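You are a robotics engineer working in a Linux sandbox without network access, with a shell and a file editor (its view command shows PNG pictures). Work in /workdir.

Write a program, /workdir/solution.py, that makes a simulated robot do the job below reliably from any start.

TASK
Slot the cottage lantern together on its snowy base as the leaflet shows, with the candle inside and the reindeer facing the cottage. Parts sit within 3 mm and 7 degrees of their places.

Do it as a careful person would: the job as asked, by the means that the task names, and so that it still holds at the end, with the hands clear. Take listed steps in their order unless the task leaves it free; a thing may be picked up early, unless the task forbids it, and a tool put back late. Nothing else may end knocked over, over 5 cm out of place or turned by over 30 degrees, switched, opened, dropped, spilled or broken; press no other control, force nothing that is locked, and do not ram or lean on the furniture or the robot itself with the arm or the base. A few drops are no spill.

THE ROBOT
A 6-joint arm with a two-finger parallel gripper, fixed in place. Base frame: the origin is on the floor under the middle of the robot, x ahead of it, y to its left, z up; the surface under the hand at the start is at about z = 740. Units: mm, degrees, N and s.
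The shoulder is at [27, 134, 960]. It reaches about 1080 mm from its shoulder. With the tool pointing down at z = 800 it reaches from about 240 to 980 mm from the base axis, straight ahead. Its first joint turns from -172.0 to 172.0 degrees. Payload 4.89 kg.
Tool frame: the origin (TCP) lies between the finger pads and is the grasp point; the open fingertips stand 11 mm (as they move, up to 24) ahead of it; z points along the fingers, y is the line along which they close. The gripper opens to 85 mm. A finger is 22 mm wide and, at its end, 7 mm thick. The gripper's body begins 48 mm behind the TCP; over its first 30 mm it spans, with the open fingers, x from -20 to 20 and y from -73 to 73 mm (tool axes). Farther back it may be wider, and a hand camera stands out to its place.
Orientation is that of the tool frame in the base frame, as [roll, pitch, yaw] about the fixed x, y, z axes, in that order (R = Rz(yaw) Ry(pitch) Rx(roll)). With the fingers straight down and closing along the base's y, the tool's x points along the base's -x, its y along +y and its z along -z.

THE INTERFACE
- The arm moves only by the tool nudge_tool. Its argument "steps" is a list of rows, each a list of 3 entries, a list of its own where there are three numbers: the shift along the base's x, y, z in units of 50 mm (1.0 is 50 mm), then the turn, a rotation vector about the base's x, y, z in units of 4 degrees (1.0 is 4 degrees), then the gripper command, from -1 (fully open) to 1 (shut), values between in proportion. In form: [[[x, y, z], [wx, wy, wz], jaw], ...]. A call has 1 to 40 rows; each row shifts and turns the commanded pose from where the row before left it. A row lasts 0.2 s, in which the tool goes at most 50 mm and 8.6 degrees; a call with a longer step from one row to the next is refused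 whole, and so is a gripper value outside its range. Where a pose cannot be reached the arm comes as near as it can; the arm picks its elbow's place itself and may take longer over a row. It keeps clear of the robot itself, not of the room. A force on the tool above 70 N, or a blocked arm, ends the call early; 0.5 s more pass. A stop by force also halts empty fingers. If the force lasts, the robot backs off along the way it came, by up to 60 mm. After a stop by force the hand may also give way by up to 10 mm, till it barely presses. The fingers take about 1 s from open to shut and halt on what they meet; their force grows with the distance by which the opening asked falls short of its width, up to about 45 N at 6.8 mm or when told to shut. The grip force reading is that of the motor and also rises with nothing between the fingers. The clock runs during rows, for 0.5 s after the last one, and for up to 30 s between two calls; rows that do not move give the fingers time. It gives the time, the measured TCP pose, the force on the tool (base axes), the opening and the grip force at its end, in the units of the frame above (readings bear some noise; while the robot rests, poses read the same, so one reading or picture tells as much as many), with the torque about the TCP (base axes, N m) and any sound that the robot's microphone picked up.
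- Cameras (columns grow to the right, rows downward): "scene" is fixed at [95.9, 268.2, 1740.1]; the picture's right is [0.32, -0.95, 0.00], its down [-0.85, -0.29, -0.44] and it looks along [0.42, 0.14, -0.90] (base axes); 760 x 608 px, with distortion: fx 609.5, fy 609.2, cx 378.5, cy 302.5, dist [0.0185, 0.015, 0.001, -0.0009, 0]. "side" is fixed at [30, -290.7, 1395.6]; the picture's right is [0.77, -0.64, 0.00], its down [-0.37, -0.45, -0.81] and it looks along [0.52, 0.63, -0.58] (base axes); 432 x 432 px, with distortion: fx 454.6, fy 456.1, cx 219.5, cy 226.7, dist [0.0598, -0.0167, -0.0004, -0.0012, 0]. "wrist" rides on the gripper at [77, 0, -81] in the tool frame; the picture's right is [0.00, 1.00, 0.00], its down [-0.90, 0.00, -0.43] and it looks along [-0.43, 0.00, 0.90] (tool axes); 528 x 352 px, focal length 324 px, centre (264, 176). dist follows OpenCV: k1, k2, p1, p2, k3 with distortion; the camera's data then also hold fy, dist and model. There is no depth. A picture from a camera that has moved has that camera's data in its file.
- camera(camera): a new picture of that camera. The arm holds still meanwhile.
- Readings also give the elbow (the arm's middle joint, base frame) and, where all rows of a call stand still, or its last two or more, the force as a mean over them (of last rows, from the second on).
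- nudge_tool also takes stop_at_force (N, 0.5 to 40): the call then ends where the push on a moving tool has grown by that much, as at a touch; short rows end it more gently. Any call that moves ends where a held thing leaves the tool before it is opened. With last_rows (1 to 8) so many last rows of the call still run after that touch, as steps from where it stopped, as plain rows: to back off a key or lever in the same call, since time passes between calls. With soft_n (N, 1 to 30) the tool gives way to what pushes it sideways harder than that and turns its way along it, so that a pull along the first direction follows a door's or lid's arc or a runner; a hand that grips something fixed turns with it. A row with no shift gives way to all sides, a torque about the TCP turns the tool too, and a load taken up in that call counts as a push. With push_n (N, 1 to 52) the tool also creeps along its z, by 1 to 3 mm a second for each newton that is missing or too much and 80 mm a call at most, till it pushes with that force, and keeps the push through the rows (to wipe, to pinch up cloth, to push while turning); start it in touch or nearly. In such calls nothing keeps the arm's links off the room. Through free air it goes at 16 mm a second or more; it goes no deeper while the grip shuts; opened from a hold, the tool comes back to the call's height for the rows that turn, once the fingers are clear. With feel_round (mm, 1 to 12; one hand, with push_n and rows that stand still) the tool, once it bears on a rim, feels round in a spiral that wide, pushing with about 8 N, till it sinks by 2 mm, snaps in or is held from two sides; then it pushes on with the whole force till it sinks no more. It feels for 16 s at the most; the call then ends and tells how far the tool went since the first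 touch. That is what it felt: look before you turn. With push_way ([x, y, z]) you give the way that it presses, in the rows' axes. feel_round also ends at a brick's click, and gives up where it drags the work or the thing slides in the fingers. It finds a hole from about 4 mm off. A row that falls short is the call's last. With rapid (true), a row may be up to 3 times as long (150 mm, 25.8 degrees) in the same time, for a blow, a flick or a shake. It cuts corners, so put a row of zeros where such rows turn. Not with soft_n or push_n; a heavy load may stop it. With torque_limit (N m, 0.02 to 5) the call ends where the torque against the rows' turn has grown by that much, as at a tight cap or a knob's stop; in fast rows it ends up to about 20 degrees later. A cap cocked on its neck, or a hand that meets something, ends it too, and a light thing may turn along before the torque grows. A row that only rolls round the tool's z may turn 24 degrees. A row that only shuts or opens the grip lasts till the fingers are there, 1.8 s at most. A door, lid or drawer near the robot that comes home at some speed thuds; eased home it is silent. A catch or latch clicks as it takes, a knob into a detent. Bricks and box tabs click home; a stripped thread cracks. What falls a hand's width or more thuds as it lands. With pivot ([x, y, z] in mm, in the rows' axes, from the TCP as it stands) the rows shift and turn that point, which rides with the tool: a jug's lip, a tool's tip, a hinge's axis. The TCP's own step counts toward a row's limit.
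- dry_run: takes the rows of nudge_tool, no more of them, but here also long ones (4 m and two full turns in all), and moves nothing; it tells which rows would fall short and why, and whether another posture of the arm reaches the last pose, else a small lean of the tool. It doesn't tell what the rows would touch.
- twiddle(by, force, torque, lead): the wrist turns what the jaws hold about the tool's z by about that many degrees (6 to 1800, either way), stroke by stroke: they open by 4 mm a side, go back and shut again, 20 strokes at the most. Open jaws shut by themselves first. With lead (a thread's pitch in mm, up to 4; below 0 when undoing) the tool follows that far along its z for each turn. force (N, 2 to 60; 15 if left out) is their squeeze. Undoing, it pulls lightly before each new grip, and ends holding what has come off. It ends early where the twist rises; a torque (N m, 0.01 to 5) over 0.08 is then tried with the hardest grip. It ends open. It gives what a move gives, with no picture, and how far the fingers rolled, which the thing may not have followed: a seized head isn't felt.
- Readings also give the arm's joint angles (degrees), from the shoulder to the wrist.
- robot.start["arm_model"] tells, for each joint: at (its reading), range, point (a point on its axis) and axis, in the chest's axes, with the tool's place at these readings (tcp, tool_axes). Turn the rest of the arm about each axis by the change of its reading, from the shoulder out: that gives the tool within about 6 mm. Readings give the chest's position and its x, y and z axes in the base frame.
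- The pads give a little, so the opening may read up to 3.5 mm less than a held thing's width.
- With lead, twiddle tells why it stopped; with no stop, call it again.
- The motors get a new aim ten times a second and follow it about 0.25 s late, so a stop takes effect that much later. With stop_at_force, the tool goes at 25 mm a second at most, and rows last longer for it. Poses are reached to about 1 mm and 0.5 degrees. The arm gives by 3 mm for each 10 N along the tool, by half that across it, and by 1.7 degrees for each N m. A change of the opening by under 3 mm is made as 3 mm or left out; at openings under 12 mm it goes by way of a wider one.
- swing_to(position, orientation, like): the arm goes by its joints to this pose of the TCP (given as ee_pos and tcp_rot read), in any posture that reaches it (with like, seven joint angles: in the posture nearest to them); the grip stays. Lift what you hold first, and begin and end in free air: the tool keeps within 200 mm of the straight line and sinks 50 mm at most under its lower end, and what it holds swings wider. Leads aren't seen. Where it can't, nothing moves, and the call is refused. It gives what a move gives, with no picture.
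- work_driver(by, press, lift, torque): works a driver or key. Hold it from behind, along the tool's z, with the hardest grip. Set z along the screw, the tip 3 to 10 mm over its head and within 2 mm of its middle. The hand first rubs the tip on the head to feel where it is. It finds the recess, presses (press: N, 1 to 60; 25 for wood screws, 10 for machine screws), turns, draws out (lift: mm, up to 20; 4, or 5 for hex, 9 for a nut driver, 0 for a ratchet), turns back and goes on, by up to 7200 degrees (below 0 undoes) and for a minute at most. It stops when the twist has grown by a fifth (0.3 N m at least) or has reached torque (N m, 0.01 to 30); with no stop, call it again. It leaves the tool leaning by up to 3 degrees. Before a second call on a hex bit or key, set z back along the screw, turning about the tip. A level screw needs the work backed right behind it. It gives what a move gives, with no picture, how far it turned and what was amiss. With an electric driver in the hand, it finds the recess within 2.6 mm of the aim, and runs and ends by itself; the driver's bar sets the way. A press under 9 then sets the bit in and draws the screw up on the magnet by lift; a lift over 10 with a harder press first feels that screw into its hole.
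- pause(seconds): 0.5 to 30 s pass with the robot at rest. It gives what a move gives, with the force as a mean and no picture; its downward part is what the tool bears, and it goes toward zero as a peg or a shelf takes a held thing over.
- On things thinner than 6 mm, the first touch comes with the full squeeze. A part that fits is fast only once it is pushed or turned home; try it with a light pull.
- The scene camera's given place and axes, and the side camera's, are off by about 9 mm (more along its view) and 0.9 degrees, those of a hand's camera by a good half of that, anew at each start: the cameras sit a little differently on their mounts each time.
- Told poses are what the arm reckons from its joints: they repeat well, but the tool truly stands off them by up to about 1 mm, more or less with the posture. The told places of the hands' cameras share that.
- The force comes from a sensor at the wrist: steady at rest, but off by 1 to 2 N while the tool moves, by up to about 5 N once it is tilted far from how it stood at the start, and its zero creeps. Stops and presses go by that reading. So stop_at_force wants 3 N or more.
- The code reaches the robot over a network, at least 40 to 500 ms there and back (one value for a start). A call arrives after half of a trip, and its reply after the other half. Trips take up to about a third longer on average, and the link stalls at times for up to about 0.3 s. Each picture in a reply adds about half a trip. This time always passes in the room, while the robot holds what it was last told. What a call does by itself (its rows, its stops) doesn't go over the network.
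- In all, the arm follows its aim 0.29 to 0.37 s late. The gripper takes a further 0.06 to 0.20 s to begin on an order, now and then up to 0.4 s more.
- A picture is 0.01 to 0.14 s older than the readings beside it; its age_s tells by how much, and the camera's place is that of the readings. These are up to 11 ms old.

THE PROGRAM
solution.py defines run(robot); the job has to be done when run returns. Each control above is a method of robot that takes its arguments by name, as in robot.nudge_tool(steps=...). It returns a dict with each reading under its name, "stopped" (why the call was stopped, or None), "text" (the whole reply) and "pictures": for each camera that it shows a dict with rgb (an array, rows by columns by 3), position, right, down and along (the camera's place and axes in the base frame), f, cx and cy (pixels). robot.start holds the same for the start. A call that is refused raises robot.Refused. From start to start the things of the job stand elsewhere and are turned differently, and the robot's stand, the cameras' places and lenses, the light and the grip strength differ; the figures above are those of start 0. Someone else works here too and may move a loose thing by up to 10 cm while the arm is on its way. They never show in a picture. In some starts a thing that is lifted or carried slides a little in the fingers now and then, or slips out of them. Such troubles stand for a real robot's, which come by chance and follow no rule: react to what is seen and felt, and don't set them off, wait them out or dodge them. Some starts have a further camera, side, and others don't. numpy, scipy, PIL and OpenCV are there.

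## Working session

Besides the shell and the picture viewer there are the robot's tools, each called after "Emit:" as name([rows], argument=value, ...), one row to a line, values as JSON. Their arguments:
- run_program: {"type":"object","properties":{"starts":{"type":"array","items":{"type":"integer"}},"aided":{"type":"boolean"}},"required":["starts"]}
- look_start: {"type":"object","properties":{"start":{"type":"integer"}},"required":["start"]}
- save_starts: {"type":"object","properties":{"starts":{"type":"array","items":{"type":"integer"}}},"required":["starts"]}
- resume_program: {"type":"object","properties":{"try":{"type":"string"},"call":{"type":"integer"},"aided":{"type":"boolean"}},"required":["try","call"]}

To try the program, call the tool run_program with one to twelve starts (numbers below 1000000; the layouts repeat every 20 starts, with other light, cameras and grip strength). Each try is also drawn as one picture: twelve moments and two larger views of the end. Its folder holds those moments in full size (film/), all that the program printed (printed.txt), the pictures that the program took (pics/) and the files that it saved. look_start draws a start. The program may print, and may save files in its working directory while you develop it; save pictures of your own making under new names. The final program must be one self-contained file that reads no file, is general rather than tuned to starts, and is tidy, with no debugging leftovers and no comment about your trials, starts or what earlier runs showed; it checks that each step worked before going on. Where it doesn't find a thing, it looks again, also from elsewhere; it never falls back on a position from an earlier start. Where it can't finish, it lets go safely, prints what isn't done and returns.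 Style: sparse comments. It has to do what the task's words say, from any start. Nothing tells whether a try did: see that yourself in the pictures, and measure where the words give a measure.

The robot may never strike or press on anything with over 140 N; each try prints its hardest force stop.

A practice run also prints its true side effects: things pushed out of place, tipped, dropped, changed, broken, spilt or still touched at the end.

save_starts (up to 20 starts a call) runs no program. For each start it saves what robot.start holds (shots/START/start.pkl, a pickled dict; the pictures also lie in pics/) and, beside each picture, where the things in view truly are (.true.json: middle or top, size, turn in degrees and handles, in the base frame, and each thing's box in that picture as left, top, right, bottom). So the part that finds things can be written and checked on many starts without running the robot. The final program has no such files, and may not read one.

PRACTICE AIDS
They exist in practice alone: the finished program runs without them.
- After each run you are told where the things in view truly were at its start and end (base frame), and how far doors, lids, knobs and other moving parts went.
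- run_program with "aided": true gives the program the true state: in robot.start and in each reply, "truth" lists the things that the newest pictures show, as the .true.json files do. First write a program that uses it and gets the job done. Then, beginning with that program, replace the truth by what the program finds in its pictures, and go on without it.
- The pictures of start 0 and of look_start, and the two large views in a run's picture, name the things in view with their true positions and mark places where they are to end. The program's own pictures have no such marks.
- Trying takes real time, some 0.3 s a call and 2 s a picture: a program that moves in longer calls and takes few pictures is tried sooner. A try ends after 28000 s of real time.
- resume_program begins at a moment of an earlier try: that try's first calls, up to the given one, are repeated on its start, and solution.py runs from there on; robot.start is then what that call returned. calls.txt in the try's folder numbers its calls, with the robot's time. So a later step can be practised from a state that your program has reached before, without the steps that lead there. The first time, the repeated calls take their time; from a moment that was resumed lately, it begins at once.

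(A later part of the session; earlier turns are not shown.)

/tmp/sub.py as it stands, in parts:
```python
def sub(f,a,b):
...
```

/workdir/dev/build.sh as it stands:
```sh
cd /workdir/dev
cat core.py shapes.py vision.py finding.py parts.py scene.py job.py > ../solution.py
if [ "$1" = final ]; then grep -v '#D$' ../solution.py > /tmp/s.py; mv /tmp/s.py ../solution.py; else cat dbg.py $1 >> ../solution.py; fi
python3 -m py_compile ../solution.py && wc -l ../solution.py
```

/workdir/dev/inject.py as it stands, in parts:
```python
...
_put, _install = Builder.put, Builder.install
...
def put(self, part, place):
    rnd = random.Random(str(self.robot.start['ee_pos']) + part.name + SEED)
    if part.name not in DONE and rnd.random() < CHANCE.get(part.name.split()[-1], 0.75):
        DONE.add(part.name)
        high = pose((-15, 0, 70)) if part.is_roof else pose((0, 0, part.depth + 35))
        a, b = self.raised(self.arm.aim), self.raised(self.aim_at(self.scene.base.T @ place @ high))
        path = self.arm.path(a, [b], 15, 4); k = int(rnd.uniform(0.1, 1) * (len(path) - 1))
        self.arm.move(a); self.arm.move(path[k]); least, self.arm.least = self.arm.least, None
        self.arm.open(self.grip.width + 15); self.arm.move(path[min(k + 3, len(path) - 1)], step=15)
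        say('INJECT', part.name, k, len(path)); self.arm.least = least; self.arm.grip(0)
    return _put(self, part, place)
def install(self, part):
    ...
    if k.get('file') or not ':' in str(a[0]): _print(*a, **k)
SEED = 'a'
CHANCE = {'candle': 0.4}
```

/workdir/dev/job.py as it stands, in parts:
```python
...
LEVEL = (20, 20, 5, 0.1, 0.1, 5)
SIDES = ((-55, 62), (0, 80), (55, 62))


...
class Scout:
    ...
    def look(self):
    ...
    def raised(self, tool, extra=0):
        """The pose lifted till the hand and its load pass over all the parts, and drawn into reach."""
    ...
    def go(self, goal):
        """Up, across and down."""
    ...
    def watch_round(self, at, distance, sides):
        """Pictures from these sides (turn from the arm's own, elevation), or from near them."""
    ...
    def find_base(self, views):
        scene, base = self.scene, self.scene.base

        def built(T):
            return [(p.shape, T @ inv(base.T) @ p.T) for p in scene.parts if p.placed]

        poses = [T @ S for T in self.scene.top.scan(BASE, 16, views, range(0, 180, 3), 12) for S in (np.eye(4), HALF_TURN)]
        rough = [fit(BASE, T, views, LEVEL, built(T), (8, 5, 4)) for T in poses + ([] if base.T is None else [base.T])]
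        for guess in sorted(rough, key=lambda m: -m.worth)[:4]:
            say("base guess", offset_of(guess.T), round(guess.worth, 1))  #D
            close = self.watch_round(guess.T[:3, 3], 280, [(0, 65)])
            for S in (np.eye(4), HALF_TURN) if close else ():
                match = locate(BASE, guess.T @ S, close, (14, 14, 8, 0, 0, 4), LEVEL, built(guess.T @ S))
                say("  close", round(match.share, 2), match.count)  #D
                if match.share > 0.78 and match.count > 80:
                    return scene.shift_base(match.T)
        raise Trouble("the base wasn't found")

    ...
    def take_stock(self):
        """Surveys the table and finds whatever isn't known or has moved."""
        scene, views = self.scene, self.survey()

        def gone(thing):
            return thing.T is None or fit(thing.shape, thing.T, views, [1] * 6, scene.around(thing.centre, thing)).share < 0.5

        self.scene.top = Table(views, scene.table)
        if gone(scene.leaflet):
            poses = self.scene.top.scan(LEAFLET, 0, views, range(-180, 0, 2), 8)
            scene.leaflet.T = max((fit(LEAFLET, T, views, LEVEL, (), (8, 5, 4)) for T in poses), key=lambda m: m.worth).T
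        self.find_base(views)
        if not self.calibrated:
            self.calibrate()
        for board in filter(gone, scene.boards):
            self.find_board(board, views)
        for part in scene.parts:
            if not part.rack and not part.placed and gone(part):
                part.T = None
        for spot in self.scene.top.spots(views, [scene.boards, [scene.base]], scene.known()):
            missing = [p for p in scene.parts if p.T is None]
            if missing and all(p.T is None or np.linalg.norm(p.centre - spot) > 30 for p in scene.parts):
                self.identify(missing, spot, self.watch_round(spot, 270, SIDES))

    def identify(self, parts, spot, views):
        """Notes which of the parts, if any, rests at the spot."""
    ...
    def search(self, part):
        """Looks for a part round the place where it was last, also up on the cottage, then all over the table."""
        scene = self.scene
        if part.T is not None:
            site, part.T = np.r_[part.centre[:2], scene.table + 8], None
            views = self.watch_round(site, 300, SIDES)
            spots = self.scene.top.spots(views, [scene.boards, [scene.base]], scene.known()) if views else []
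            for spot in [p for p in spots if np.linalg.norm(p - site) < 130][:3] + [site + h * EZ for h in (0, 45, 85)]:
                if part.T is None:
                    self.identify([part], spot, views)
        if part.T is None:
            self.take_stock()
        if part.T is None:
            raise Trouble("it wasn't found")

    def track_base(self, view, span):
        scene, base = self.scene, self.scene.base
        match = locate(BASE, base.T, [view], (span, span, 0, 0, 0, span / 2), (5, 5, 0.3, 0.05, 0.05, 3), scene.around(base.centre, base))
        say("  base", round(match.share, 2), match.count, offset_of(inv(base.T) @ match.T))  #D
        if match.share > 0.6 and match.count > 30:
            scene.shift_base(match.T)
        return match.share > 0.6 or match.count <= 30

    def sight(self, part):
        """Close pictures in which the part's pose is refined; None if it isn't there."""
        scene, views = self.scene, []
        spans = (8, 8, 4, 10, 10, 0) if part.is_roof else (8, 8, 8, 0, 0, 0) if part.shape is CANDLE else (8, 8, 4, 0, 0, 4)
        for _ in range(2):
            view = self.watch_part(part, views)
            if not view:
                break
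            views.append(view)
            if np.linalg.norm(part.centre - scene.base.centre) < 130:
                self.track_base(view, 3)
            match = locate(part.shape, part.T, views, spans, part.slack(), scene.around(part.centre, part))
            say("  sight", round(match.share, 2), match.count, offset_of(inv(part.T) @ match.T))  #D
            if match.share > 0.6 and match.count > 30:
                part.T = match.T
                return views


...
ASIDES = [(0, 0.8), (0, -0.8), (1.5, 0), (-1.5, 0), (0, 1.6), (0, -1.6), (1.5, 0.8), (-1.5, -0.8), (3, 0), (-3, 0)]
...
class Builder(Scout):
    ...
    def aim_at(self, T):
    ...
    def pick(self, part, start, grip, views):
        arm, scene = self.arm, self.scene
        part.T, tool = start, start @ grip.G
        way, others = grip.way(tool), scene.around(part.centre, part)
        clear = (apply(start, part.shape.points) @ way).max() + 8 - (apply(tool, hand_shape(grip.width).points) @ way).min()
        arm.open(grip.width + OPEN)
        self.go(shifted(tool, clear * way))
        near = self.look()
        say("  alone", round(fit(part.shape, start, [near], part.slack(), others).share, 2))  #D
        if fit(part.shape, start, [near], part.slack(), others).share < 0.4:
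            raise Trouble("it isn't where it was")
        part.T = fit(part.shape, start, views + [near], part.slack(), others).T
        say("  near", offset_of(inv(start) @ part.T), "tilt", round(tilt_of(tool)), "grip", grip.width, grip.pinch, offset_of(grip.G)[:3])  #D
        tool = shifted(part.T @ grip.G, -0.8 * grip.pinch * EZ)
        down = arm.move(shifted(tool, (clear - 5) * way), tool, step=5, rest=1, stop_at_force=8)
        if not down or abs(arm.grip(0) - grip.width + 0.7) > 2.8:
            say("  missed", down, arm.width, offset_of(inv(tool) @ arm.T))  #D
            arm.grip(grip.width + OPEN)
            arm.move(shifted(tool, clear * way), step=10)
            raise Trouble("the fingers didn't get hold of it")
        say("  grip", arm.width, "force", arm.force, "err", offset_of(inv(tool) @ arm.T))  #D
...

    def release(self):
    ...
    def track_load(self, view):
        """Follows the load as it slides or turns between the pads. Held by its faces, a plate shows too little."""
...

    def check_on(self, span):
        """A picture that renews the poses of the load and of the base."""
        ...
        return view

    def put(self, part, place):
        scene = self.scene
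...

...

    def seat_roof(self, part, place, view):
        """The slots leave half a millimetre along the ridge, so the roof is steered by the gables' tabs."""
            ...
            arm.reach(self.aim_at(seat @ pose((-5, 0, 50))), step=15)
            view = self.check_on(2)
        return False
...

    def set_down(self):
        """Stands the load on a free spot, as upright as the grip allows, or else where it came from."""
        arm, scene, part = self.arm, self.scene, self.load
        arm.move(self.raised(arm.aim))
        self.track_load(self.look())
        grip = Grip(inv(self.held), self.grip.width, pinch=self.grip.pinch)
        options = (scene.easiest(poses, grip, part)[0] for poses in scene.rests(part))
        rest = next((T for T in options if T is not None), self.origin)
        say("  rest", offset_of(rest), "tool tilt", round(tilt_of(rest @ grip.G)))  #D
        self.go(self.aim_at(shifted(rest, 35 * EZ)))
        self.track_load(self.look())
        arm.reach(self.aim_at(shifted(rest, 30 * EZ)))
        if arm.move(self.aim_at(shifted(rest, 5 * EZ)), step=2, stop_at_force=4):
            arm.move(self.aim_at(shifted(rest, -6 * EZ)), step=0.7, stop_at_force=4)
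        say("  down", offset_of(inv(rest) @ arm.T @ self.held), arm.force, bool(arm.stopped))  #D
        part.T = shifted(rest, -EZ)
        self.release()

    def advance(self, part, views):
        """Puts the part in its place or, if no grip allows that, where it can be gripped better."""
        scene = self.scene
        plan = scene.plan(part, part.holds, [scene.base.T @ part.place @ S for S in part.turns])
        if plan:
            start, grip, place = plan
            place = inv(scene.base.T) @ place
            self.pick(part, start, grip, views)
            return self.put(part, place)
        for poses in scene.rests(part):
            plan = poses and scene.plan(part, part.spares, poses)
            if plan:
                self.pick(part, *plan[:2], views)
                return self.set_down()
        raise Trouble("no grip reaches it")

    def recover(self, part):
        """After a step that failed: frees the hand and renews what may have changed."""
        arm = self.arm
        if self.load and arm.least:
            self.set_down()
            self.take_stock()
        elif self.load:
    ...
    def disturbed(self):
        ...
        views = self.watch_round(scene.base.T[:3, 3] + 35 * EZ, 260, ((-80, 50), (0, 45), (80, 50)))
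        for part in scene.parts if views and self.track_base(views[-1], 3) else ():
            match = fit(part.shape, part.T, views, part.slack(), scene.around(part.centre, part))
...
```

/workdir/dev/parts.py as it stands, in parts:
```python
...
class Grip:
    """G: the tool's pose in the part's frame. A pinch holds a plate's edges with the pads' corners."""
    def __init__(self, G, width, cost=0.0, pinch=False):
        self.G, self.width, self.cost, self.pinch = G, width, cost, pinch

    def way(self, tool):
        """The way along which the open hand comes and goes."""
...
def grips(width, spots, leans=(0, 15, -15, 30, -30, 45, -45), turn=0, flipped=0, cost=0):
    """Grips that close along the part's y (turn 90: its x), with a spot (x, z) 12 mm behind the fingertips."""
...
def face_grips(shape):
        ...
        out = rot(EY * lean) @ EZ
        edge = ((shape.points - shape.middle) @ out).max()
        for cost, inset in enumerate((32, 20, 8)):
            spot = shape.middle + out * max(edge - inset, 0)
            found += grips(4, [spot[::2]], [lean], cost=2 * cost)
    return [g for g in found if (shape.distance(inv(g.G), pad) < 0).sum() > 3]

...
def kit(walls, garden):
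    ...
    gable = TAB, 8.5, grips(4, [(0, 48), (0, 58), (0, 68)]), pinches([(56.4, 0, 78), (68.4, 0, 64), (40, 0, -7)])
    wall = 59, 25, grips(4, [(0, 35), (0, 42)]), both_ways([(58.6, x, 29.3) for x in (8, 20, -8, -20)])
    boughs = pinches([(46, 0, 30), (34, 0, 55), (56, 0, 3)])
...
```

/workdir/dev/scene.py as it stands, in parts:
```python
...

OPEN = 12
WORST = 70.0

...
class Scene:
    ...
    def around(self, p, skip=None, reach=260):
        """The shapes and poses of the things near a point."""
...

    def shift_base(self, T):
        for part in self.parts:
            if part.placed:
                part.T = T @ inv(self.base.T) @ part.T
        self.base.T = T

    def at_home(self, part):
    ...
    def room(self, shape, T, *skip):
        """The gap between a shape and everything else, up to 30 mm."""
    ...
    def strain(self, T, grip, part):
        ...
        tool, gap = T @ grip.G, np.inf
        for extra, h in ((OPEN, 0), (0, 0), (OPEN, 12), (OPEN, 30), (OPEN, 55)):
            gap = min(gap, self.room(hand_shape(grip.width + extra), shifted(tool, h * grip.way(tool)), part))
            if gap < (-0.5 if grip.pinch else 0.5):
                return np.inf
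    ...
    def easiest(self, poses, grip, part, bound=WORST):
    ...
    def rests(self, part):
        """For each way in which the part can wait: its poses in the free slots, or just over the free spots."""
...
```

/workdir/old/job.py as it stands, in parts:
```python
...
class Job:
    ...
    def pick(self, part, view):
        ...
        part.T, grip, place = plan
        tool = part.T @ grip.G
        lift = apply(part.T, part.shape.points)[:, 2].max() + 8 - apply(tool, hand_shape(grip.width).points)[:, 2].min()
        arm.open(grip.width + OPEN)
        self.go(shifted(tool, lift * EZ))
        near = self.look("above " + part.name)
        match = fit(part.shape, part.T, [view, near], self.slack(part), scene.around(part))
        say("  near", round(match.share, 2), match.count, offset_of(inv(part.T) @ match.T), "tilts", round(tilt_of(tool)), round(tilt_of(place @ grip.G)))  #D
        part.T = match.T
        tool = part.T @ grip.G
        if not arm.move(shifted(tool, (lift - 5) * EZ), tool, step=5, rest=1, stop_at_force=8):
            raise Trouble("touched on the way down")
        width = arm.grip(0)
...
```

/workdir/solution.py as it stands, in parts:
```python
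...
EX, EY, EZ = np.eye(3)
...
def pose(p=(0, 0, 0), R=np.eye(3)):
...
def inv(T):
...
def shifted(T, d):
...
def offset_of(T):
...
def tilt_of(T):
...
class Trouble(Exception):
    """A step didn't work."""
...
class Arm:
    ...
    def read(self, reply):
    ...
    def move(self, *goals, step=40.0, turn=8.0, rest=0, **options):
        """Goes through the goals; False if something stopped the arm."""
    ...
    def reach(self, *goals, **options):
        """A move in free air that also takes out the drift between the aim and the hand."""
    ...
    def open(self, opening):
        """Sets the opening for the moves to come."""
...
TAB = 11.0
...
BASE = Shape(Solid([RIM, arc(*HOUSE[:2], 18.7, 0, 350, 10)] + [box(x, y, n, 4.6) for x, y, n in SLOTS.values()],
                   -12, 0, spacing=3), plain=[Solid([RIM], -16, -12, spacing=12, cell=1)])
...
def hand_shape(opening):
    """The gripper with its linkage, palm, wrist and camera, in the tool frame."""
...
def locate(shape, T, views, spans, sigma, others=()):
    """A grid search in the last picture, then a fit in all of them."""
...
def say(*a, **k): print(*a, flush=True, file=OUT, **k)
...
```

View /workdir/v/a.jpg

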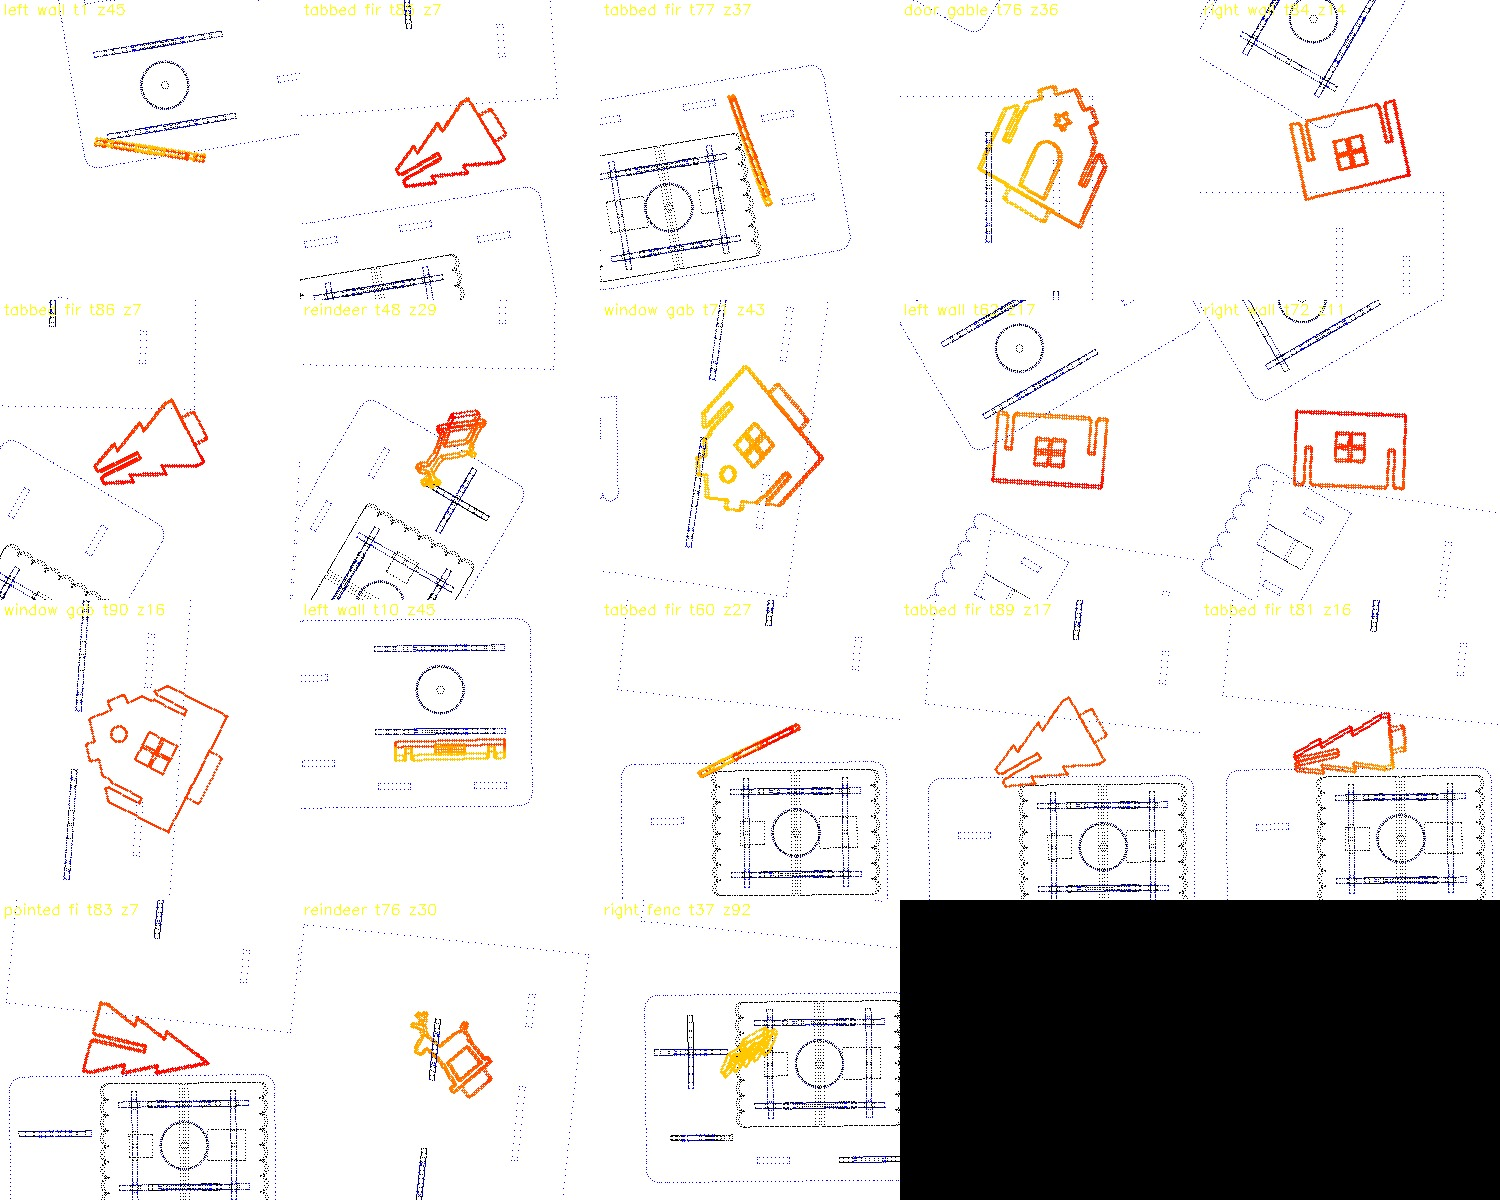

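```bash
cd /workdir; cat > /tmp/e.py <<'E'
exec(open('/tmp/sub.py').read())
# grips
sub('parts.py','''        self.G, self.width, self.cost, self.pinch = G, width, cost, pinch
''','''        self.G, self.width, self.cost, self.pinch = G, width, cost, pinch
        self.opening = min(width + (7 if pinch else 12), 85)
''')
sub('parts.py','''        edge = ((shape.points - shape.middle) @ out).max()
        for cost, inset in enumerate((32, 20, 8)):
            spot = shape.middle + out * max(edge - inset, 0)
            found += grips(4, [spot[::2]], [lean], cost=2 * cost)
''','''        for aside in (0, 18, -18, 34, -34):
            line = shape.middle + aside * np.cross(EY, out)
            near = shape.points[np.abs((shape.points - line) @ np.cross(EY, out)) < 11]
            for inset in (32, 20, 8) if len(near) else ():
                spot = line + out * (((near - line) @ out).max() - inset)
                found += grips(4, [spot[::2]], [lean], cost=(32 - inset) / 6 + abs(aside) / 6)
''')
sub('parts.py','for x in (8, 20, -8, -20)])','for x in (8, 22, -8, -24)])')
sub('scene.py','OPEN = 12\n','')
sub('scene.py','''        for extra, h in ((OPEN, 0), (0, 0), (OPEN, 12), (OPEN, 30), (OPEN, 55)):
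            gap = min(gap, self.room(hand_shape(grip.width + extra), shifted(tool, h * grip.way(tool)), part))
''','''        for opening, h in [(grip.width, 0)] + [(grip.opening, h) for h in (0, 12, 30, 55)]:
            gap = min(gap, self.room(hand_shape(opening), shifted(tool, h * grip.way(tool)), part))
''')
sub('scene.py','''    def shift_base(self, T):
        for part in self.parts:
            if part.placed:
                part.T = T @ inv(self.base.T) @ part.T
        self.base.T = T
''','''    def shift(self, host, T):
        for part in self.parts:
            if part.placed and host is self.base:
                part.T = T @ inv(host.T) @ part.T
        host.T = T
''')
s=open('/workdir/dev/job.py').read()
s=s.replace('grip.width + OPEN','grip.opening').replace('scene.shift_base(match.T)\n        raise','scene.shift(base, match.T)\n        raise')
open('/workdir/dev/job.py','w').write(s)
sub('job.py','''SIDES = ((-55, 62), (0, 80), (55, 62))
''','''SIDES = [((-65, 48), (0, 55), (65, 48)), ((-100, 60), (-25, 45), (40, 70)), ((-40, 70), (25, 45), (100, 60))]
''')
sub('job.py','self.identify(missing, spot, self.watch_round(spot, 270, SIDES))','self.identify(missing, spot, self.watch_round(spot, 270, SIDES[(self.surveys - 1) % 3]))')
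sub('job.py','views = self.watch_round(site, 300, SIDES)','views = self.watch_round(site, 300, SIDES[(self.surveys - 1) % 3])')
sub('job.py','''    def track_base(self, view, span):
        scene, base = self.scene, self.scene.base
        match = locate(BASE, base.T, [view], (span, span, 0, 0, 0, span / 2), (5, 5, 0.3, 0.05, 0.05, 3), scene.around(base.centre, base))
        say("  base", round(match.share, 2), match.count, offset_of(inv(base.T) @ match.T))  #D
        if match.share > 0.6 and match.count > 30:
            scene.shift_base(match.T)
''','''    def track(self, host, view, span):
        """Renews the pose of the base or of a board; False if it plainly isn't there."""
        others = self.scene.around(host.centre, host)
        match = locate(host.shape, host.T, [view], (span, span, 0, 0, 0, span / 2), (5, 5, 0.3, 0.05, 0.05, 3), others)
        say("  " + host.name, round(match.share, 2), match.count, offset_of(inv(host.T) @ match.T))  #D
        if match.share > 0.6 and match.count > 30:
            self.scene.shift(host, match.T)
''')
sub('job.py','self.track_base(view, 3)\n','self.track(scene.base, view, 3)\n')
sub('job.py','self.track_base(views[-1], 3)','self.track(scene.base, views[-1], 3)')
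sub('job.py','''        tool = shifted(part.T @ grip.G, -0.8 * grip.pinch * EZ)
        down = arm.move(shifted(tool, (clear - 5) * way), tool, step=5, rest=1, stop_at_force=8)
        if not down or abs(arm.grip(0) - grip.width + 0.7) > 2.8:
            say("  missed", down, arm.width, offset_of(inv(tool) @ arm.T))  #D
''','''        tool = part.T @ grip.G
        down = arm.move(shifted(tool, (clear - 5) * way), shifted(tool, 4 * grip.pinch * way), step=5, rest=1, stop_at_force=8)
        if down and grip.pinch:
            arm.move(shifted(tool, -2.5 * way), step=0.6, stop_at_force=4)
            say("  pinch", bool(arm.stopped), arm.force, (arm.T - tool)[:3, 3], (arm.aim - tool)[:3, 3])  #D
            down = (arm.T - tool)[2, 3] < 1.5
        if not down or abs(arm.grip(0) - grip.width + 0.7) > 2.8:
            say("  missed", down, arm.width, offset_of(inv(tool) @ arm.T))  #D
            for other in part.spares if grip.pinch else ():
                other.cost += 5 * (other.width == grip.width) + 5 * (other is grip)
''')
a=s=open('/workdir/dev/job.py').read()
i,k=s.index('    def check_on(self, span):'),s.index('    def seat_roof(')
s=s[:i]+'''    def check_on(self, host, span):
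        """A picture that renews the poses of the load and of what it is to go into."""
        view = self.look()
        self.track_load(view)
        if not self.track(host, view, span):
            raise Trouble("the %s isn't where it was" % host.name)
        return view

    def put(self, part, host, place):
        """Brings the load to a place on the base or on a board, and lets go; False if it doesn't go in."""
        depth, snag = (part.depth, part.snag) if host is self.scene.base else (TAB, 8.5)
        roof = part.is_roof and host is self.scene.base
        T = shifted(host.T @ place @ pose((-15, 0, 70)), 0) if roof else shifted(host.T @ place, (depth + 35) * EZ)
        self.go(self.raised(self.aim_at(T)))
        view = self.check_on(host, 6)
        if not (self.seat_roof(part, place, view) if roof else self.seat(part, host, place, depth, snag)):
            return False
        part.T = host.T @ place
        self.release()
        return True

    def seat(self, part, host, place, depth, snag):
        """Lowers the part by touch. The highest stop tells how far it has slid in the fingers."""
        arm = self.arm
        across = (host.T @ place)[:3, 2 if part.is_roof else 1]

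        def tool(height, aside=(0, 0)):
            return self.aim_at(shifted(host.T @ place, np.array([*aside, height]) @ [np.cross(across, EZ), across, EZ]))

        def height():
            return (arm.T - tool(0))[2, 3]

        arm.reach(tool(depth + 35), step=20)
        if not arm.move(tool(depth + 10), step=3, stop_at_force=5):
            arm.move(shifted(arm.aim, (depth + 4) * EZ), step=5)
        self.check_on(host, 2)
        highest, short = depth, depth < 20
        for aside in [(0, 0)] + [(0, 4), (0, 0)] * short + ASIDES:
            arm.reach(tool(height(), aside), step=10)
            e0 = offset_of(inv(host.T @ place) @ arm.T @ self.held)  #D
            if short or arm.move(tool(8, aside), step=2.5, stop_at_force=8):
                arm.move(tool(-4, aside), step=1.2, stop_at_force=6 if self.grip.pinch else 12)
            say("  seat", aside, e0, "->", offset_of(inv(host.T @ place) @ arm.T @ self.held), "F", arm.force, bool(arm.stopped))  #D
            highest = max(highest, height())
            if height() < snag + highest - depth:
                return True
            arm.move(shifted(arm.aim, (depth + 6) * EZ), step=6)
            if self.grip.pinch:
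                self.check_on(host, 2)
        return False

'''+s[k:]
s=s.replace('shifted(host.T @ place @ pose((-15, 0, 70)), 0)','host.T @ place @ pose((-15, 0, 70))').replace('view = self.check_on(2)','view = self.check_on(scene.base, 2)')
i,k=s.index('    def set_down(self):'),s.index('    def recover(')
s=s[:i]+'''    def set_down(self):
        """Leaves the load in a rack or on a free spot, as upright as the grip allows, or else where it came from."""
        arm, scene, part = self.arm, self.scene, self.load
        arm.move(self.raised(arm.aim))
        self.track_load(self.look())
        for poses, slotted in itertools.chain(scene.rests(part), [([], False)]):
            rest = scene.easiest(poses, Grip(inv(self.held), self.grip.width, pinch=self.grip.pinch), part)[0]
            say("  rest", len(poses), slotted, rest is not None and (offset_of(rest), round(tilt_of(rest @ inv(self.held)))))  #D
            if rest is not None and not slotted:
                break
            board = rest is not None and min(scene.boards, key=lambda b: np.linalg.norm((b.T - rest)[:3, 3]))
            if board and self.put(part, board, inv(board.T) @ rest):
                return
        rest = self.origin if rest is None else rest
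        self.go(self.aim_at(shifted(rest, 35 * EZ)))
        self.track_load(self.look())
        arm.reach(self.aim_at(shifted(rest, 30 * EZ)))
        if arm.move(self.aim_at(shifted(rest, 5 * EZ)), step=2, stop_at_force=4):
            arm.move(self.aim_at(shifted(rest, -6 * EZ)), step=0.7, stop_at_force=4)
        say("  down", offset_of(inv(rest) @ arm.T @ self.held), arm.force, bool(arm.stopped))  #D
        part.T = shifted(rest, -EZ)
        self.release()

    def advance(self, part, views):
        """Puts the part in its place or, if no grip allows that, where it can be gripped better."""
        scene, base = self.scene, self.scene.base
        places = [base.T @ part.place @ S for S in part.turns]
        plan = scene.plan(part, part.holds, places) or part.depth == TAB and scene.plan(part, part.spares, places)
        if plan:
            start, grip, place = plan
            place = inv(base.T) @ place
            self.pick(part, start, grip, views)
            if not self.put(part, base, place):
                raise Trouble("it didn't go in")
            return
        for poses, _ in scene.rests(part):
            plan = poses and scene.plan(part, part.spares, poses)
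            if plan:
                self.pick(part, *plan[:2], views)
                return self.set_down()
        raise Trouble("no grip reaches it")

'''+s[k:]
s=s.replace("itertools.chain(scene.rests(part), [([], False)])","scene.rests(part)")
open('/workdir/dev/job.py','w').write(s)
sub('inject.py','def put(self, part, place):','def put(self, part, host, place):')
sub('inject.py','return _put(self, part, place)','return _put(self, part, host, place)')
sub('inject.py',"CHANCE = {'candle': 0.4}","CHANCE = {'candle': 0.6}")
sub('inject.py',"SEED = 'a'","SEED = 'b'")
E
python3 /tmp/e.py; grep -n "OPEN\|track_base\|shift_base" dev/{parts,scene,job}.py; bash dev/build.sh inject.py; python3 -m pyflakes solution.py 2>&1 | head
export OMP_NUM_THREADS=1; (timeout 570 python3 dev/cover.py 012_start2 012_start3 > /tmp/c1.txt 2>&1 &) ; timeout 570 python3 dev/cover.py 012_start4 012_start6 | tail -7; sleep 8; tail -1 /tmp/c1.txt
```

```text
1657 ../solution.py
python3.13: No module named pyflakes
6 right wall slot1 t90 z17 w58 29/60 2s | slot1 t90 z18 w58 39/50 1s | slot1 t89 z19 w58 27/60 1s | slot1 t90 z17 w58 29/60 2s
6 tabbed fir half none t60 z28 7s | none t89 z17 3s | none t81 z16 13s | final t76 z15 w34 28/50 2s
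6 pointed fir half slot0 t90 z17 w34 29/60 1s | none t83 z7 4s | slot0 t88 z17 w34 31/60 1s | final t76 z32 w4 61/45 0s
6 reindeer slot0 t90 z17 w31 40/50 1s | slot0 t71 z31 w31 24/50 1s | none t76 z31 2s | rest2 t17 z69 w31 54/25 4s
6 left fence final t90 z17 w47 40/50 1s | final t90 z17 w47 40/50 1s | rest2 t90 z17 w47 0/0 11s | rest2 t89 z20 w40 55/0 20s
6 right fence final t90 z17 w47 40/50 0s | rest2 t73 z62 w47 68/25 7s | final t81 z16 w47 34/50 0s | slot0 t37 z92 w4 19/29 4s
[(('fence', 'final'), 8), (('fence', 'rest2'), 4), (('fence', 'slot0'), 4), (('gable', 'final'), 14), (('gable', 'none'), 1), (('gable', 'rest2'), 1), (('half', 'final'), 2), (('half', 'none'), 4), (('half', 'rest2'), 4), (('half', 'slot0'), 5), (('half', 'slot1'), 1), (('reindeer', 'final'), 1), (('reindeer', 'none'), 1), (('reindeer', 'rest2'), 2), (('reindeer', 'slot0'), 2), (('reindeer', 'slot1'), 2), (('wall', 'none'), 3), (('wall', 'rest2'), 1), (('wall', 'slot1'), 12)]
[(('fence', 'final'), 13), (('fence', 'rest2'), 2), (('fence', 'slot0'), 1), (('gable', 'final'), 10), (('gable', 'rest2'), 5), (('gable', 'rest3'), 1), (('half', 'final'), 4), (('half', 'none'), 2), (('half', 'rest2'), 3), (('half', 'slot0'), 6), (('half', 'slot1'), 1), (('reindeer', 'final'), 2), (('reindeer', 'none'), 1), (('reindeer', 'rest2'), 1), (('reindeer', 'slot0'), 4), (('wall', 'slot0'), 1), (('wall', 'slot1'), 15)]
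```

Emit:
run_program(starts=[3,4,11,13], aided=true)

```text
start 3: the program ran to its end; ended at 1601 s after 627 calls; force stops 0; side effects: none; picture: runs/016_start3/film.png
truly, at the start (base frame, mm): snowy base middle [661.0, 195.0, 748.0], turned -60.0 degrees; battery candle middle [511.0, -101.0, 766.0], turned 15.0 degrees; door gable middle [732.0, 435.0, 796.0], turned -90.0 degrees; window gable middle [732.0, 565.0, 796.0], turned -90.0 degrees; side wall middle [680.0, 565.0, 772.0], turned -90.0 degrees; side wall middle [680.0, 435.0, 772.0], turned -90.0 degrees; dormer roof middle [603.0, 600.0, 766.0], turned -145.0 degrees; chimney roof middle [501.0, 431.0, 766.0], turned 31.0 degrees; tabbed fir half middle [755.0, 2.0, 787.0], turned -89.0 degrees; pointed fir half middle [756.0, -86.0, 789.0], turned -89.0 degrees; reindeer middle [758.0, -171.0, 783.0], turned -89.0 degrees; picket fence middle [686.0, -37.0, 764.0], turned -89.0 degrees; picket fence middle [687.0, -137.0, 764.0], turned -89.0 degrees; garden board middle [686.0, -87.0, 747.0], turned -89.0 degrees
truly, at the end (base frame, mm): snowy base middle [661.0, 194.0, 748.0], turned -60.0 degrees; battery candle middle [662.0, 231.0, 770.0], turned -72.0 degrees; door gable middle [633.0, 215.0, 797.0], turned 120.0 degrees; window gable middle [689.0, 247.0, 797.0], turned 120.0 degrees; side wall middle [680.0, 198.0, 786.0], turned -150.0 degrees; side wall middle [642.0, 264.0, 786.0], turned 30.0 degrees; dormer roof middle [641.0, 264.0, 832.0], turned -60.0 degrees; chimney roof middle [682.0, 194.0, 837.0], turned -60.0 degrees; tabbed fir half middle [720.0, 150.0, 788.0], turned -60.0 degrees; pointed fir half middle [720.0, 150.0, 802.0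], turned -149.0 degrees; reindeer middle [658.0, 124.0, 784.0], turned -60.0 degrees; picket fence middle [578.0, 226.0, 765.0], turned 120.0 degrees; picket fence middle [615.0, 163.0, 765.0], turned -60.0 degrees; garden board middle [687.0, -87.0, 747.0], turned -89.0 degrees; wall board middle [650.0, 500.0, 747.0], turned -90.0 degrees; cottage lantern leaflet middle [964.0, 195.0, 873.0], turned -86.0 degrees
placed 12 clock 1599

start 4: the program ran to its end; ended at 2149 s after 758 calls; force stops 0; side effects: none; picture: runs/016_start4/film.png
truly, at the start (base frame, mm): snowy base middle [435.0, 373.0, 748.0], turned -30.0 degrees; battery candle middle [363.0, 55.0, 766.0], turned 172.0 degrees; door gable middle [574.0, 641.0, 796.0], turned -82.0 degrees; window gable middle [556.0, 770.0, 796.0], turned -82.0 degrees; side wall middle [504.0, 763.0, 772.0], turned -82.0 degrees; side wall middle [522.0, 634.0, 772.0], turned -82.0 degrees; dormer roof middle [396.0, 730.0, 766.0], turned -91.0 degrees; chimney roof middle [395.0, 591.0, 772.0], turned -150.0 degrees; tabbed fir half middle [595.0, 181.0, 787.0], turned -91.0 degrees; pointed fir half middle [594.0, 93.0, 789.0], turned -91.0 degrees; reindeer middle [592.0, 8.0, 783.0], turned -91.0 degrees; picket fence middle [525.0, 145.0, 764.0], turned -91.0 degrees; picket fence middle [523.0, 45.0, 764.0], turned -91.0 degrees; garden board middle [524.0, 95.0, 747.0], turned -91.0 degrees; cottage lantern leaflet middle [765.0, 341.0, 873.0], turned -91.0 degrees
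truly, at the end (base frame, mm): snowy base middle [435.0, 373.0, 748.0], turned -30.0 degrees; battery candle middle [417.0, 404.0, 770.0], turned 173.0 degrees; door gable middle [400.0, 377.0, 797.0], turned 151.0 degrees; window gable middle [433.0, 432.0, 797.0], turned -30.0 degrees; side wall middle [449.0, 386.0, 785.0], turned -120.0 degrees; side wall middle [383.0, 423.0, 785.0], turned 60.0 degrees; dormer roof middle [377.0, 424.0, 834.0], turned -24.0 degrees; chimney roof middle [453.0, 383.0, 837.0], turned -31.0 degrees; tabbed fir half middle [507.0, 364.0, 788.0], turned -30.0 degrees; pointed fir half middle [627.0, 289.0, 742.0], turned 139.0 degrees; reindeer middle [467.0, 310.0, 784.0], turned -30.0 degrees; picket fence middle [284.0, 255.0, 742.0], turned -59.0 degrees; picket fence middle [524.0, 45.0, 764.0], turned -91.0 degrees; garden board middle [525.0, 95.0, 747.0], turned -91.0 degrees
FAILED pointed fir half
FAILED left fence
FAILED right fence
placed 9 clock 2148

start 11: the program ran to its end; ended at 2070 s after 770 calls; force stops 0; side effects: cottage fence on the floor; picture: runs/016_start11/film.png
truly, at the start (base frame, mm): snowy base middle [517.0, 319.0, 748.0], turned -22.0 degrees; battery candle middle [343.0, 16.0, 766.0], turned 3.0 degrees; door gable middle [585.0, 575.0, 796.0], turned -80.0 degrees; window gable middle [562.0, 703.0, 796.0], turned -80.0 degrees; side wall middle [511.0, 694.0, 772.0], turned -80.0 degrees; side wall middle [534.0, 566.0, 772.0], turned -80.0 degrees; dormer roof middle [390.0, 652.0, 766.0], turned -77.0 degrees; chimney roof middle [454.0, 550.0, 772.0], turned -80.0 degrees; tabbed fir half middle [589.0, 102.0, 787.0], turned -88.0 degrees; pointed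 fir half middle [592.0, 14.0, 789.0], turned -88.0 degrees; reindeer middle [595.0, -71.0, 783.0], turned -88.0 degrees; picket fence middle [520.0, 61.0, 764.0], turned -88.0 degrees; picket fence middle [524.0, -39.0, 764.0], turned -88.0 degrees; garden board middle [522.0, 11.0, 747.0], turned -88.0 degrees; cottage lantern leaflet middle [765.0, 359.0, 873.0], turned -91.0 degrees
truly, at the end (base frame, mm): snowy base middle [517.0, 320.0, 748.0], turned -22.0 degrees; battery candle middle [493.0, 348.0, 770.0], turned 23.0 degrees; door gable middle [482.0, 319.0, 797.0], turned -22.0 degrees; window gable middle [506.0, 378.0, 797.0], turned -22.0 degrees; side wall middle [529.0, 334.0, 786.0], turned 68.0 degrees; side wall middle [459.0, 363.0, 786.0], turned 68.0 degrees; dormer roof middle [458.0, 363.0, 832.0], turned -22.0 degrees; chimney roof middle [533.0, 333.0, 837.0], turned -22.0 degrees; tabbed fir half middle [590.0, 320.0, 788.0], turned -22.0 degrees; pointed fir half middle [590.0, 321.0, 802.0], turned 68.0 degrees; reindeer middle [557.0, 262.0, 784.0], turned -22.0 degrees; picket fence middle [31.0, 805.0, 20.0], turned 87.0 degrees; picket fence middle [499.0, 266.0, 765.0], turned -22.0 degrees; garden board middle [521.0, 11.0, 747.0], turned -88.0 degrees; cottage lantern leaflet middle [765.0, 359.0, 873.0], turned -91.0 degrees; wall board middle [493.0, 625.0, 747.0], turned -80.0 degrees
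FAILED left fence
placed 11 clock 2068

start 13: the program ran to its end; ended at 3485 s after 1091 calls; force stops 0; side effects: none; picture: runs/016_start13/film.png
truly, at the start (base frame, mm): snowy base middle [576.0, 132.0, 748.0], turned -171.0 degrees; battery candle middle [743.0, -212.0, 766.0], turned -116.0 degrees; door gable middle [682.0, 385.0, 796.0], turned -90.0 degrees; window gable middle [682.0, 515.0, 796.0], turned -90.0 degrees; side wall middle [630.0, 515.0, 772.0], turned -90.0 degrees; side wall middle [630.0, 385.0, 772.0], turned -90.0 degrees; dormer roof middle [515.0, 549.0, 766.0], turned 154.0 degrees; chimney roof middle [537.0, 410.0, 772.0], turned 119.0 degrees; tabbed fir half middle [666.0, -24.0, 787.0], turned -91.0 degrees; pointed fir half middle [664.0, -112.0, 789.0], turned -91.0 degrees; reindeer middle [662.0, -197.0, 783.0], turned -91.0 degrees; picket fence middle [595.0, -61.0, 764.0], turned -91.0 degrees; picket fence middle [593.0, -161.0, 764.0], turned -91.0 degrees; garden board middle [594.0, -111.0, 747.0], turned -91.0 degrees
truly, at the end (base frame, mm): snowy base middle [577.0, 131.0, 748.0], turned -171.0 degrees; battery candle middle [612.0, 119.0, 770.0], turned -5.0 degrees; door gable middle [606.0, 150.0, 797.0], turned -171.0 degrees; window gable middle [616.0, 87.0, 797.0], turned -171.0 degrees; side wall middle [573.0, 113.0, 785.0], turned 99.0 degrees; side wall middle [648.0, 125.0, 786.0], turned -81.0 degrees; dormer roof middle [649.0, 125.0, 832.0], turned -171.0 degrees; chimney roof middle [565.0, 109.0, 838.0], turned -166.0 degrees; tabbed fir half middle [187.0, 26.0, 48.0], turned 174.0 degrees; pointed fir half middle [664.0, -112.0, 789.0], turned -91.0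 degrees; reindeer middle [513.0, 160.0, 784.0], turned -171.0 degrees; picket fence middle [571.0, 38.0, 751.0], turned -173.0 degrees; picket fence middle [565.0, 186.0, 765.0], turned -171.0 degrees; wall board middle [601.0, 450.0, 747.0], turned -90.0 degrees; cottage lantern leaflet middle [879.0, 208.0, 873.0], turned -74.0 degrees; garden board middle [594.0, -111.0, 747.0], turned -91.0 degrees
FAILED tabbed fir half
FAILED left fence
placed 9 clock 3483
```

```bash
cd /workdir; cat > dev/lg.sh <<'E'
# lg.sh RUN 'part regex'
awk -v p="$2" '/^[a-z]+( [a-z]+)*$/{on=($0 ~ p)} on' runs/$1*/log.txt | grep -v '  rack\|base guess\|  close\|  base \| board [0-9]\|  alone\|  load' | sed -E 's/(#[0-9]+) [0-9]+s/\1/g; s/array//g; s/  +/ /g' | cut -c1-${3:-170}
E
for s in 3 4 11 13; do echo == $s; grep -E 'TROUBLE|INJECT|FAILED' runs/016_start$s/log.txt | grep -v slipped | cut -c1-70 | tr '\n' ';'; echo; done; bash dev/lg.sh 016_start4 'dormer|pointed|fence' | head -120
```

```text
== 3
INJECT door gable 11 18;INJECT window gable 5 23;TROUBLE left wall it isn't where it was;INJECT right wall 23 33;INJECT dormer roof 25 31;INJECT chimney roof 24 34;TROUBLE pointed fir half it isn't where it was;INJECT reindeer 17 22;INJECT left fence 20 47;
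== 4
INJECT door gable 8 23;INJECT right wall 34 37;INJECT dormer roof 24 26;INJECT chimney roof 7 68;INJECT pointed fir half 25 39;TROUBLE pointed fir half no grip reaches it;TROUBLE pointed fir half no grip reaches it;TROUBLE pointed fir half no grip reaches it;FAILED pointed fir half;INJECT reindeer 19 23;INJECT left fence 18 38;TROUBLE left fence the arm didn't get through;TROUBLE left fence the arm didn't get through;TROUBLE left fence the arm didn't get through;FAILED left fence;TROUBLE right fence the arm didn't get through;TROUBLE right fence the arm didn't get through;TROUBLE right fence the arm didn't get through;TROUBLE right fence the arm didn't get through;FAILED right fence;
== 11
INJECT candle 18 26;INJECT door gable 2 20;INJECT right wall 23 39;INJECT dormer roof 21 24;INJECT chimney roof 2 25;INJECT pointed fir half 7 22;INJECT reindeer 9 24;INJECT left fence 32 36;TROUBLE left fence it wasn't found;TROUBLE left fence it wasn't found;FAILED left fence;INJECT right fence 7 22;
== 13
INJECT door gable 20 26;INJECT window gable 24 30;INJECT left wall 5 19;INJECT right wall 5 29;TROUBLE chimney roof it didn't go in;INJECT tabbed fir half 20 27;TROUBLE tabbed fir half it wasn't found;TROUBLE tabbed fir half it wasn't found;TROUBLE tabbed fir half it wasn't found;FAILED tabbed fir half;INJECT reindeer 23 27;INJECT left fence 6 32;TROUBLE left fence no grip reaches it;TROUBLE left fence no grip reaches it;TROUBLE left fence no grip reaches it;FAILED left fence;INJECT right fence 14 76;TROUBLE right fence it wasn't found;
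dormer roof
#94 sight 0.95 303 [ 0.3 -0.6 -0.1 -0. -0.1 0.3]
 near [-0.1 -0. 0.1 0.1 0.2 -0.1] tilt 30 grip 24 False [-5.1 0. 28.5]
 grip 24.0 force [-0.1 2.9 -0.1] err [-0.2 0.2 -0.1 0.4 -0.2 0.2]
INJECT dormer roof 24 26
TROUBLE dormer roof it slipped out of the fingers
#96 #97 #98 spot [309. 405. 748.6] dormer roof 0.82/1019
 found dormer roof [310. 404.4 755.8 -17.6 7.4 163.9] 13 ('err', ([-0.4, 0.3, 1.1]), 13)
#99 sight 0.85 337 [-0. 0.1 0.1 0.1 0.3 -0.1]
 near [-0.1 -0.4 -0.3 -0.2 -0.9 0.2] tilt 5 grip 24 False [-1.1 0. 29.9]
 grip 24.0 force [ 1.1 1.6 -0.1] err [-0.4 -0.3 -0.3 0.1 0.2 -0.2]
 tabs [[-0.57, 32.08, -0.18], [-0.43, -31.86, 0.12]]
 miss 0.69 277 [0.07, 0.69, -0.53] 0
 miss 0.72 276 [-0.02, 0.42, -0.43] -1.1620224702244282
 miss 0.72 274 [-0.23, -0.66, 0.32] 0.0
 miss 0.69 268 [-0.28, -0.01, 0.25] 1.1053947690335373
 seat 0 [ 0.5 -1.8 0.5 0.5 -0.2 0.3] F [-3.7 3.2 6.1] False
 sight 0.83 333 [-0.8 -0.6 0.3 0.3 -0.1 -0.1]

pointed fir half
#136 sight 0.95 222 [-0. -0. 0.1 -0.4 -0.1 0. ]
 near [-0.4 0.7 -0.3 0.4 0.2 0.2] tilt 0 grip 4 False [18. 0. 66.4]
 grip 4.1 force [ 0.3 2.3 -0.1] err [ 0.7 0.2 -1. 0.1 0.2 0.1]
INJECT pointed fir half 25 39
TROUBLE pointed fir half it slipped out of the fingers
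#138 #139 #140 spot [603. 276. 748.6] pointed fir half 0.90/793
 found pointed fir half [597. 254.1 742.4 38.9 103.2 103.3] 90 ('err', ([ 0.3, -0.3, 0.4]), 90)
#141 sight 0.96 285 [ 0.1 0.1 0.2 -0.1 0. 0.2]
TROUBLE pointed fir half no grip reaches it
#142 sight 0.91 282 [-0. -0.3 -0.1 0. -0. -0.1]
TROUBLE pointed fir half no grip reaches it
#150 sight 0.91 285 [-0.1 0.3 0.1 0. -0. 0. ]
TROUBLE pointed fir half no grip reaches it
FAILED pointed fir half

left fence
#180 sight 0.91 278 [-0.2 0.6 -0. -0.4 -0. 0. ]
 near [-0.2 0.4 -0.6 -0.8 0.1 0.1] tilt 15 grip 47 False [ 0. 2.5 30.3]
 grip 46.7 force [0.2 1.3 0.4] err [-0.1 0.6 -0.2 0.3 -0. -0. ]
INJECT left fence 18 38
TROUBLE left fence it slipped out of the fingers
#182 #183 #184 spot [468. 366. 748.6] left fence 0.47/351
 spot [424.5 265.9 748.6] left fence 0.00/0
 spot [424.5 265.9 793.6] left fence 0.00/0
 spot [424.5 265.9 833.6] left fence 0.00/0
#193 short [241. 206.6 902.1] [-28.6 67.9 -0.8 13.3 -5. 57. ] [ 46.6 -17.6 144.4 132.8 104.2 63.7] None
TROUBLE left fence the arm didn't get through
short [ 440.4 -15.1 1104.4] [171.3 283.5 251.7 0.8 -30.6 16.1] [ 46.6 -17.6 144.4 132.8 104.2 63.7] None
TROUBLE left fence the arm didn't get through
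short [ 408.7 -164.8 1104.4] [277. 337.7 280.9 0.8 -30.9 -4.1] [ 46.6 -17.6 144.4 132.8 104.2 63.7] None
TROUBLE left fence the arm didn't get through
FAILED left fence

right fence
short [461.8 61. 876.2] [ 263.4 143.5 -126.8 1.6 4.2 2.4] [ 46.4 -17.7 144.5 132.8 104.2 63.5] None
TROUBLE right fence the arm didn't get through
short [477.7 0.1 876.2] [-20.6 377.9 -25.9 19.5 4.1 59.7] [ 46.4 -17.7 144.5 132.8 104.2 63.5] None
TROUBLE right fence the arm didn't get through
short [501.6 42.8 891. ] [262.2 255.8 -14.4 3.8 -15.5 22.6] [ 46.4 -17.7 144.5 132.8 104.2 63.5] None
TROUBLE right fence the arm didn't get through
short [ 431.1 -91.4 1104.4] [221.1 314.5 265.6 0.8 -30.8 6. ] [ 46.4 -17.7 144.5 132.8 104.2 63.5] None
TROUBLE right fence the arm didn't get through
FAILED right fence
```

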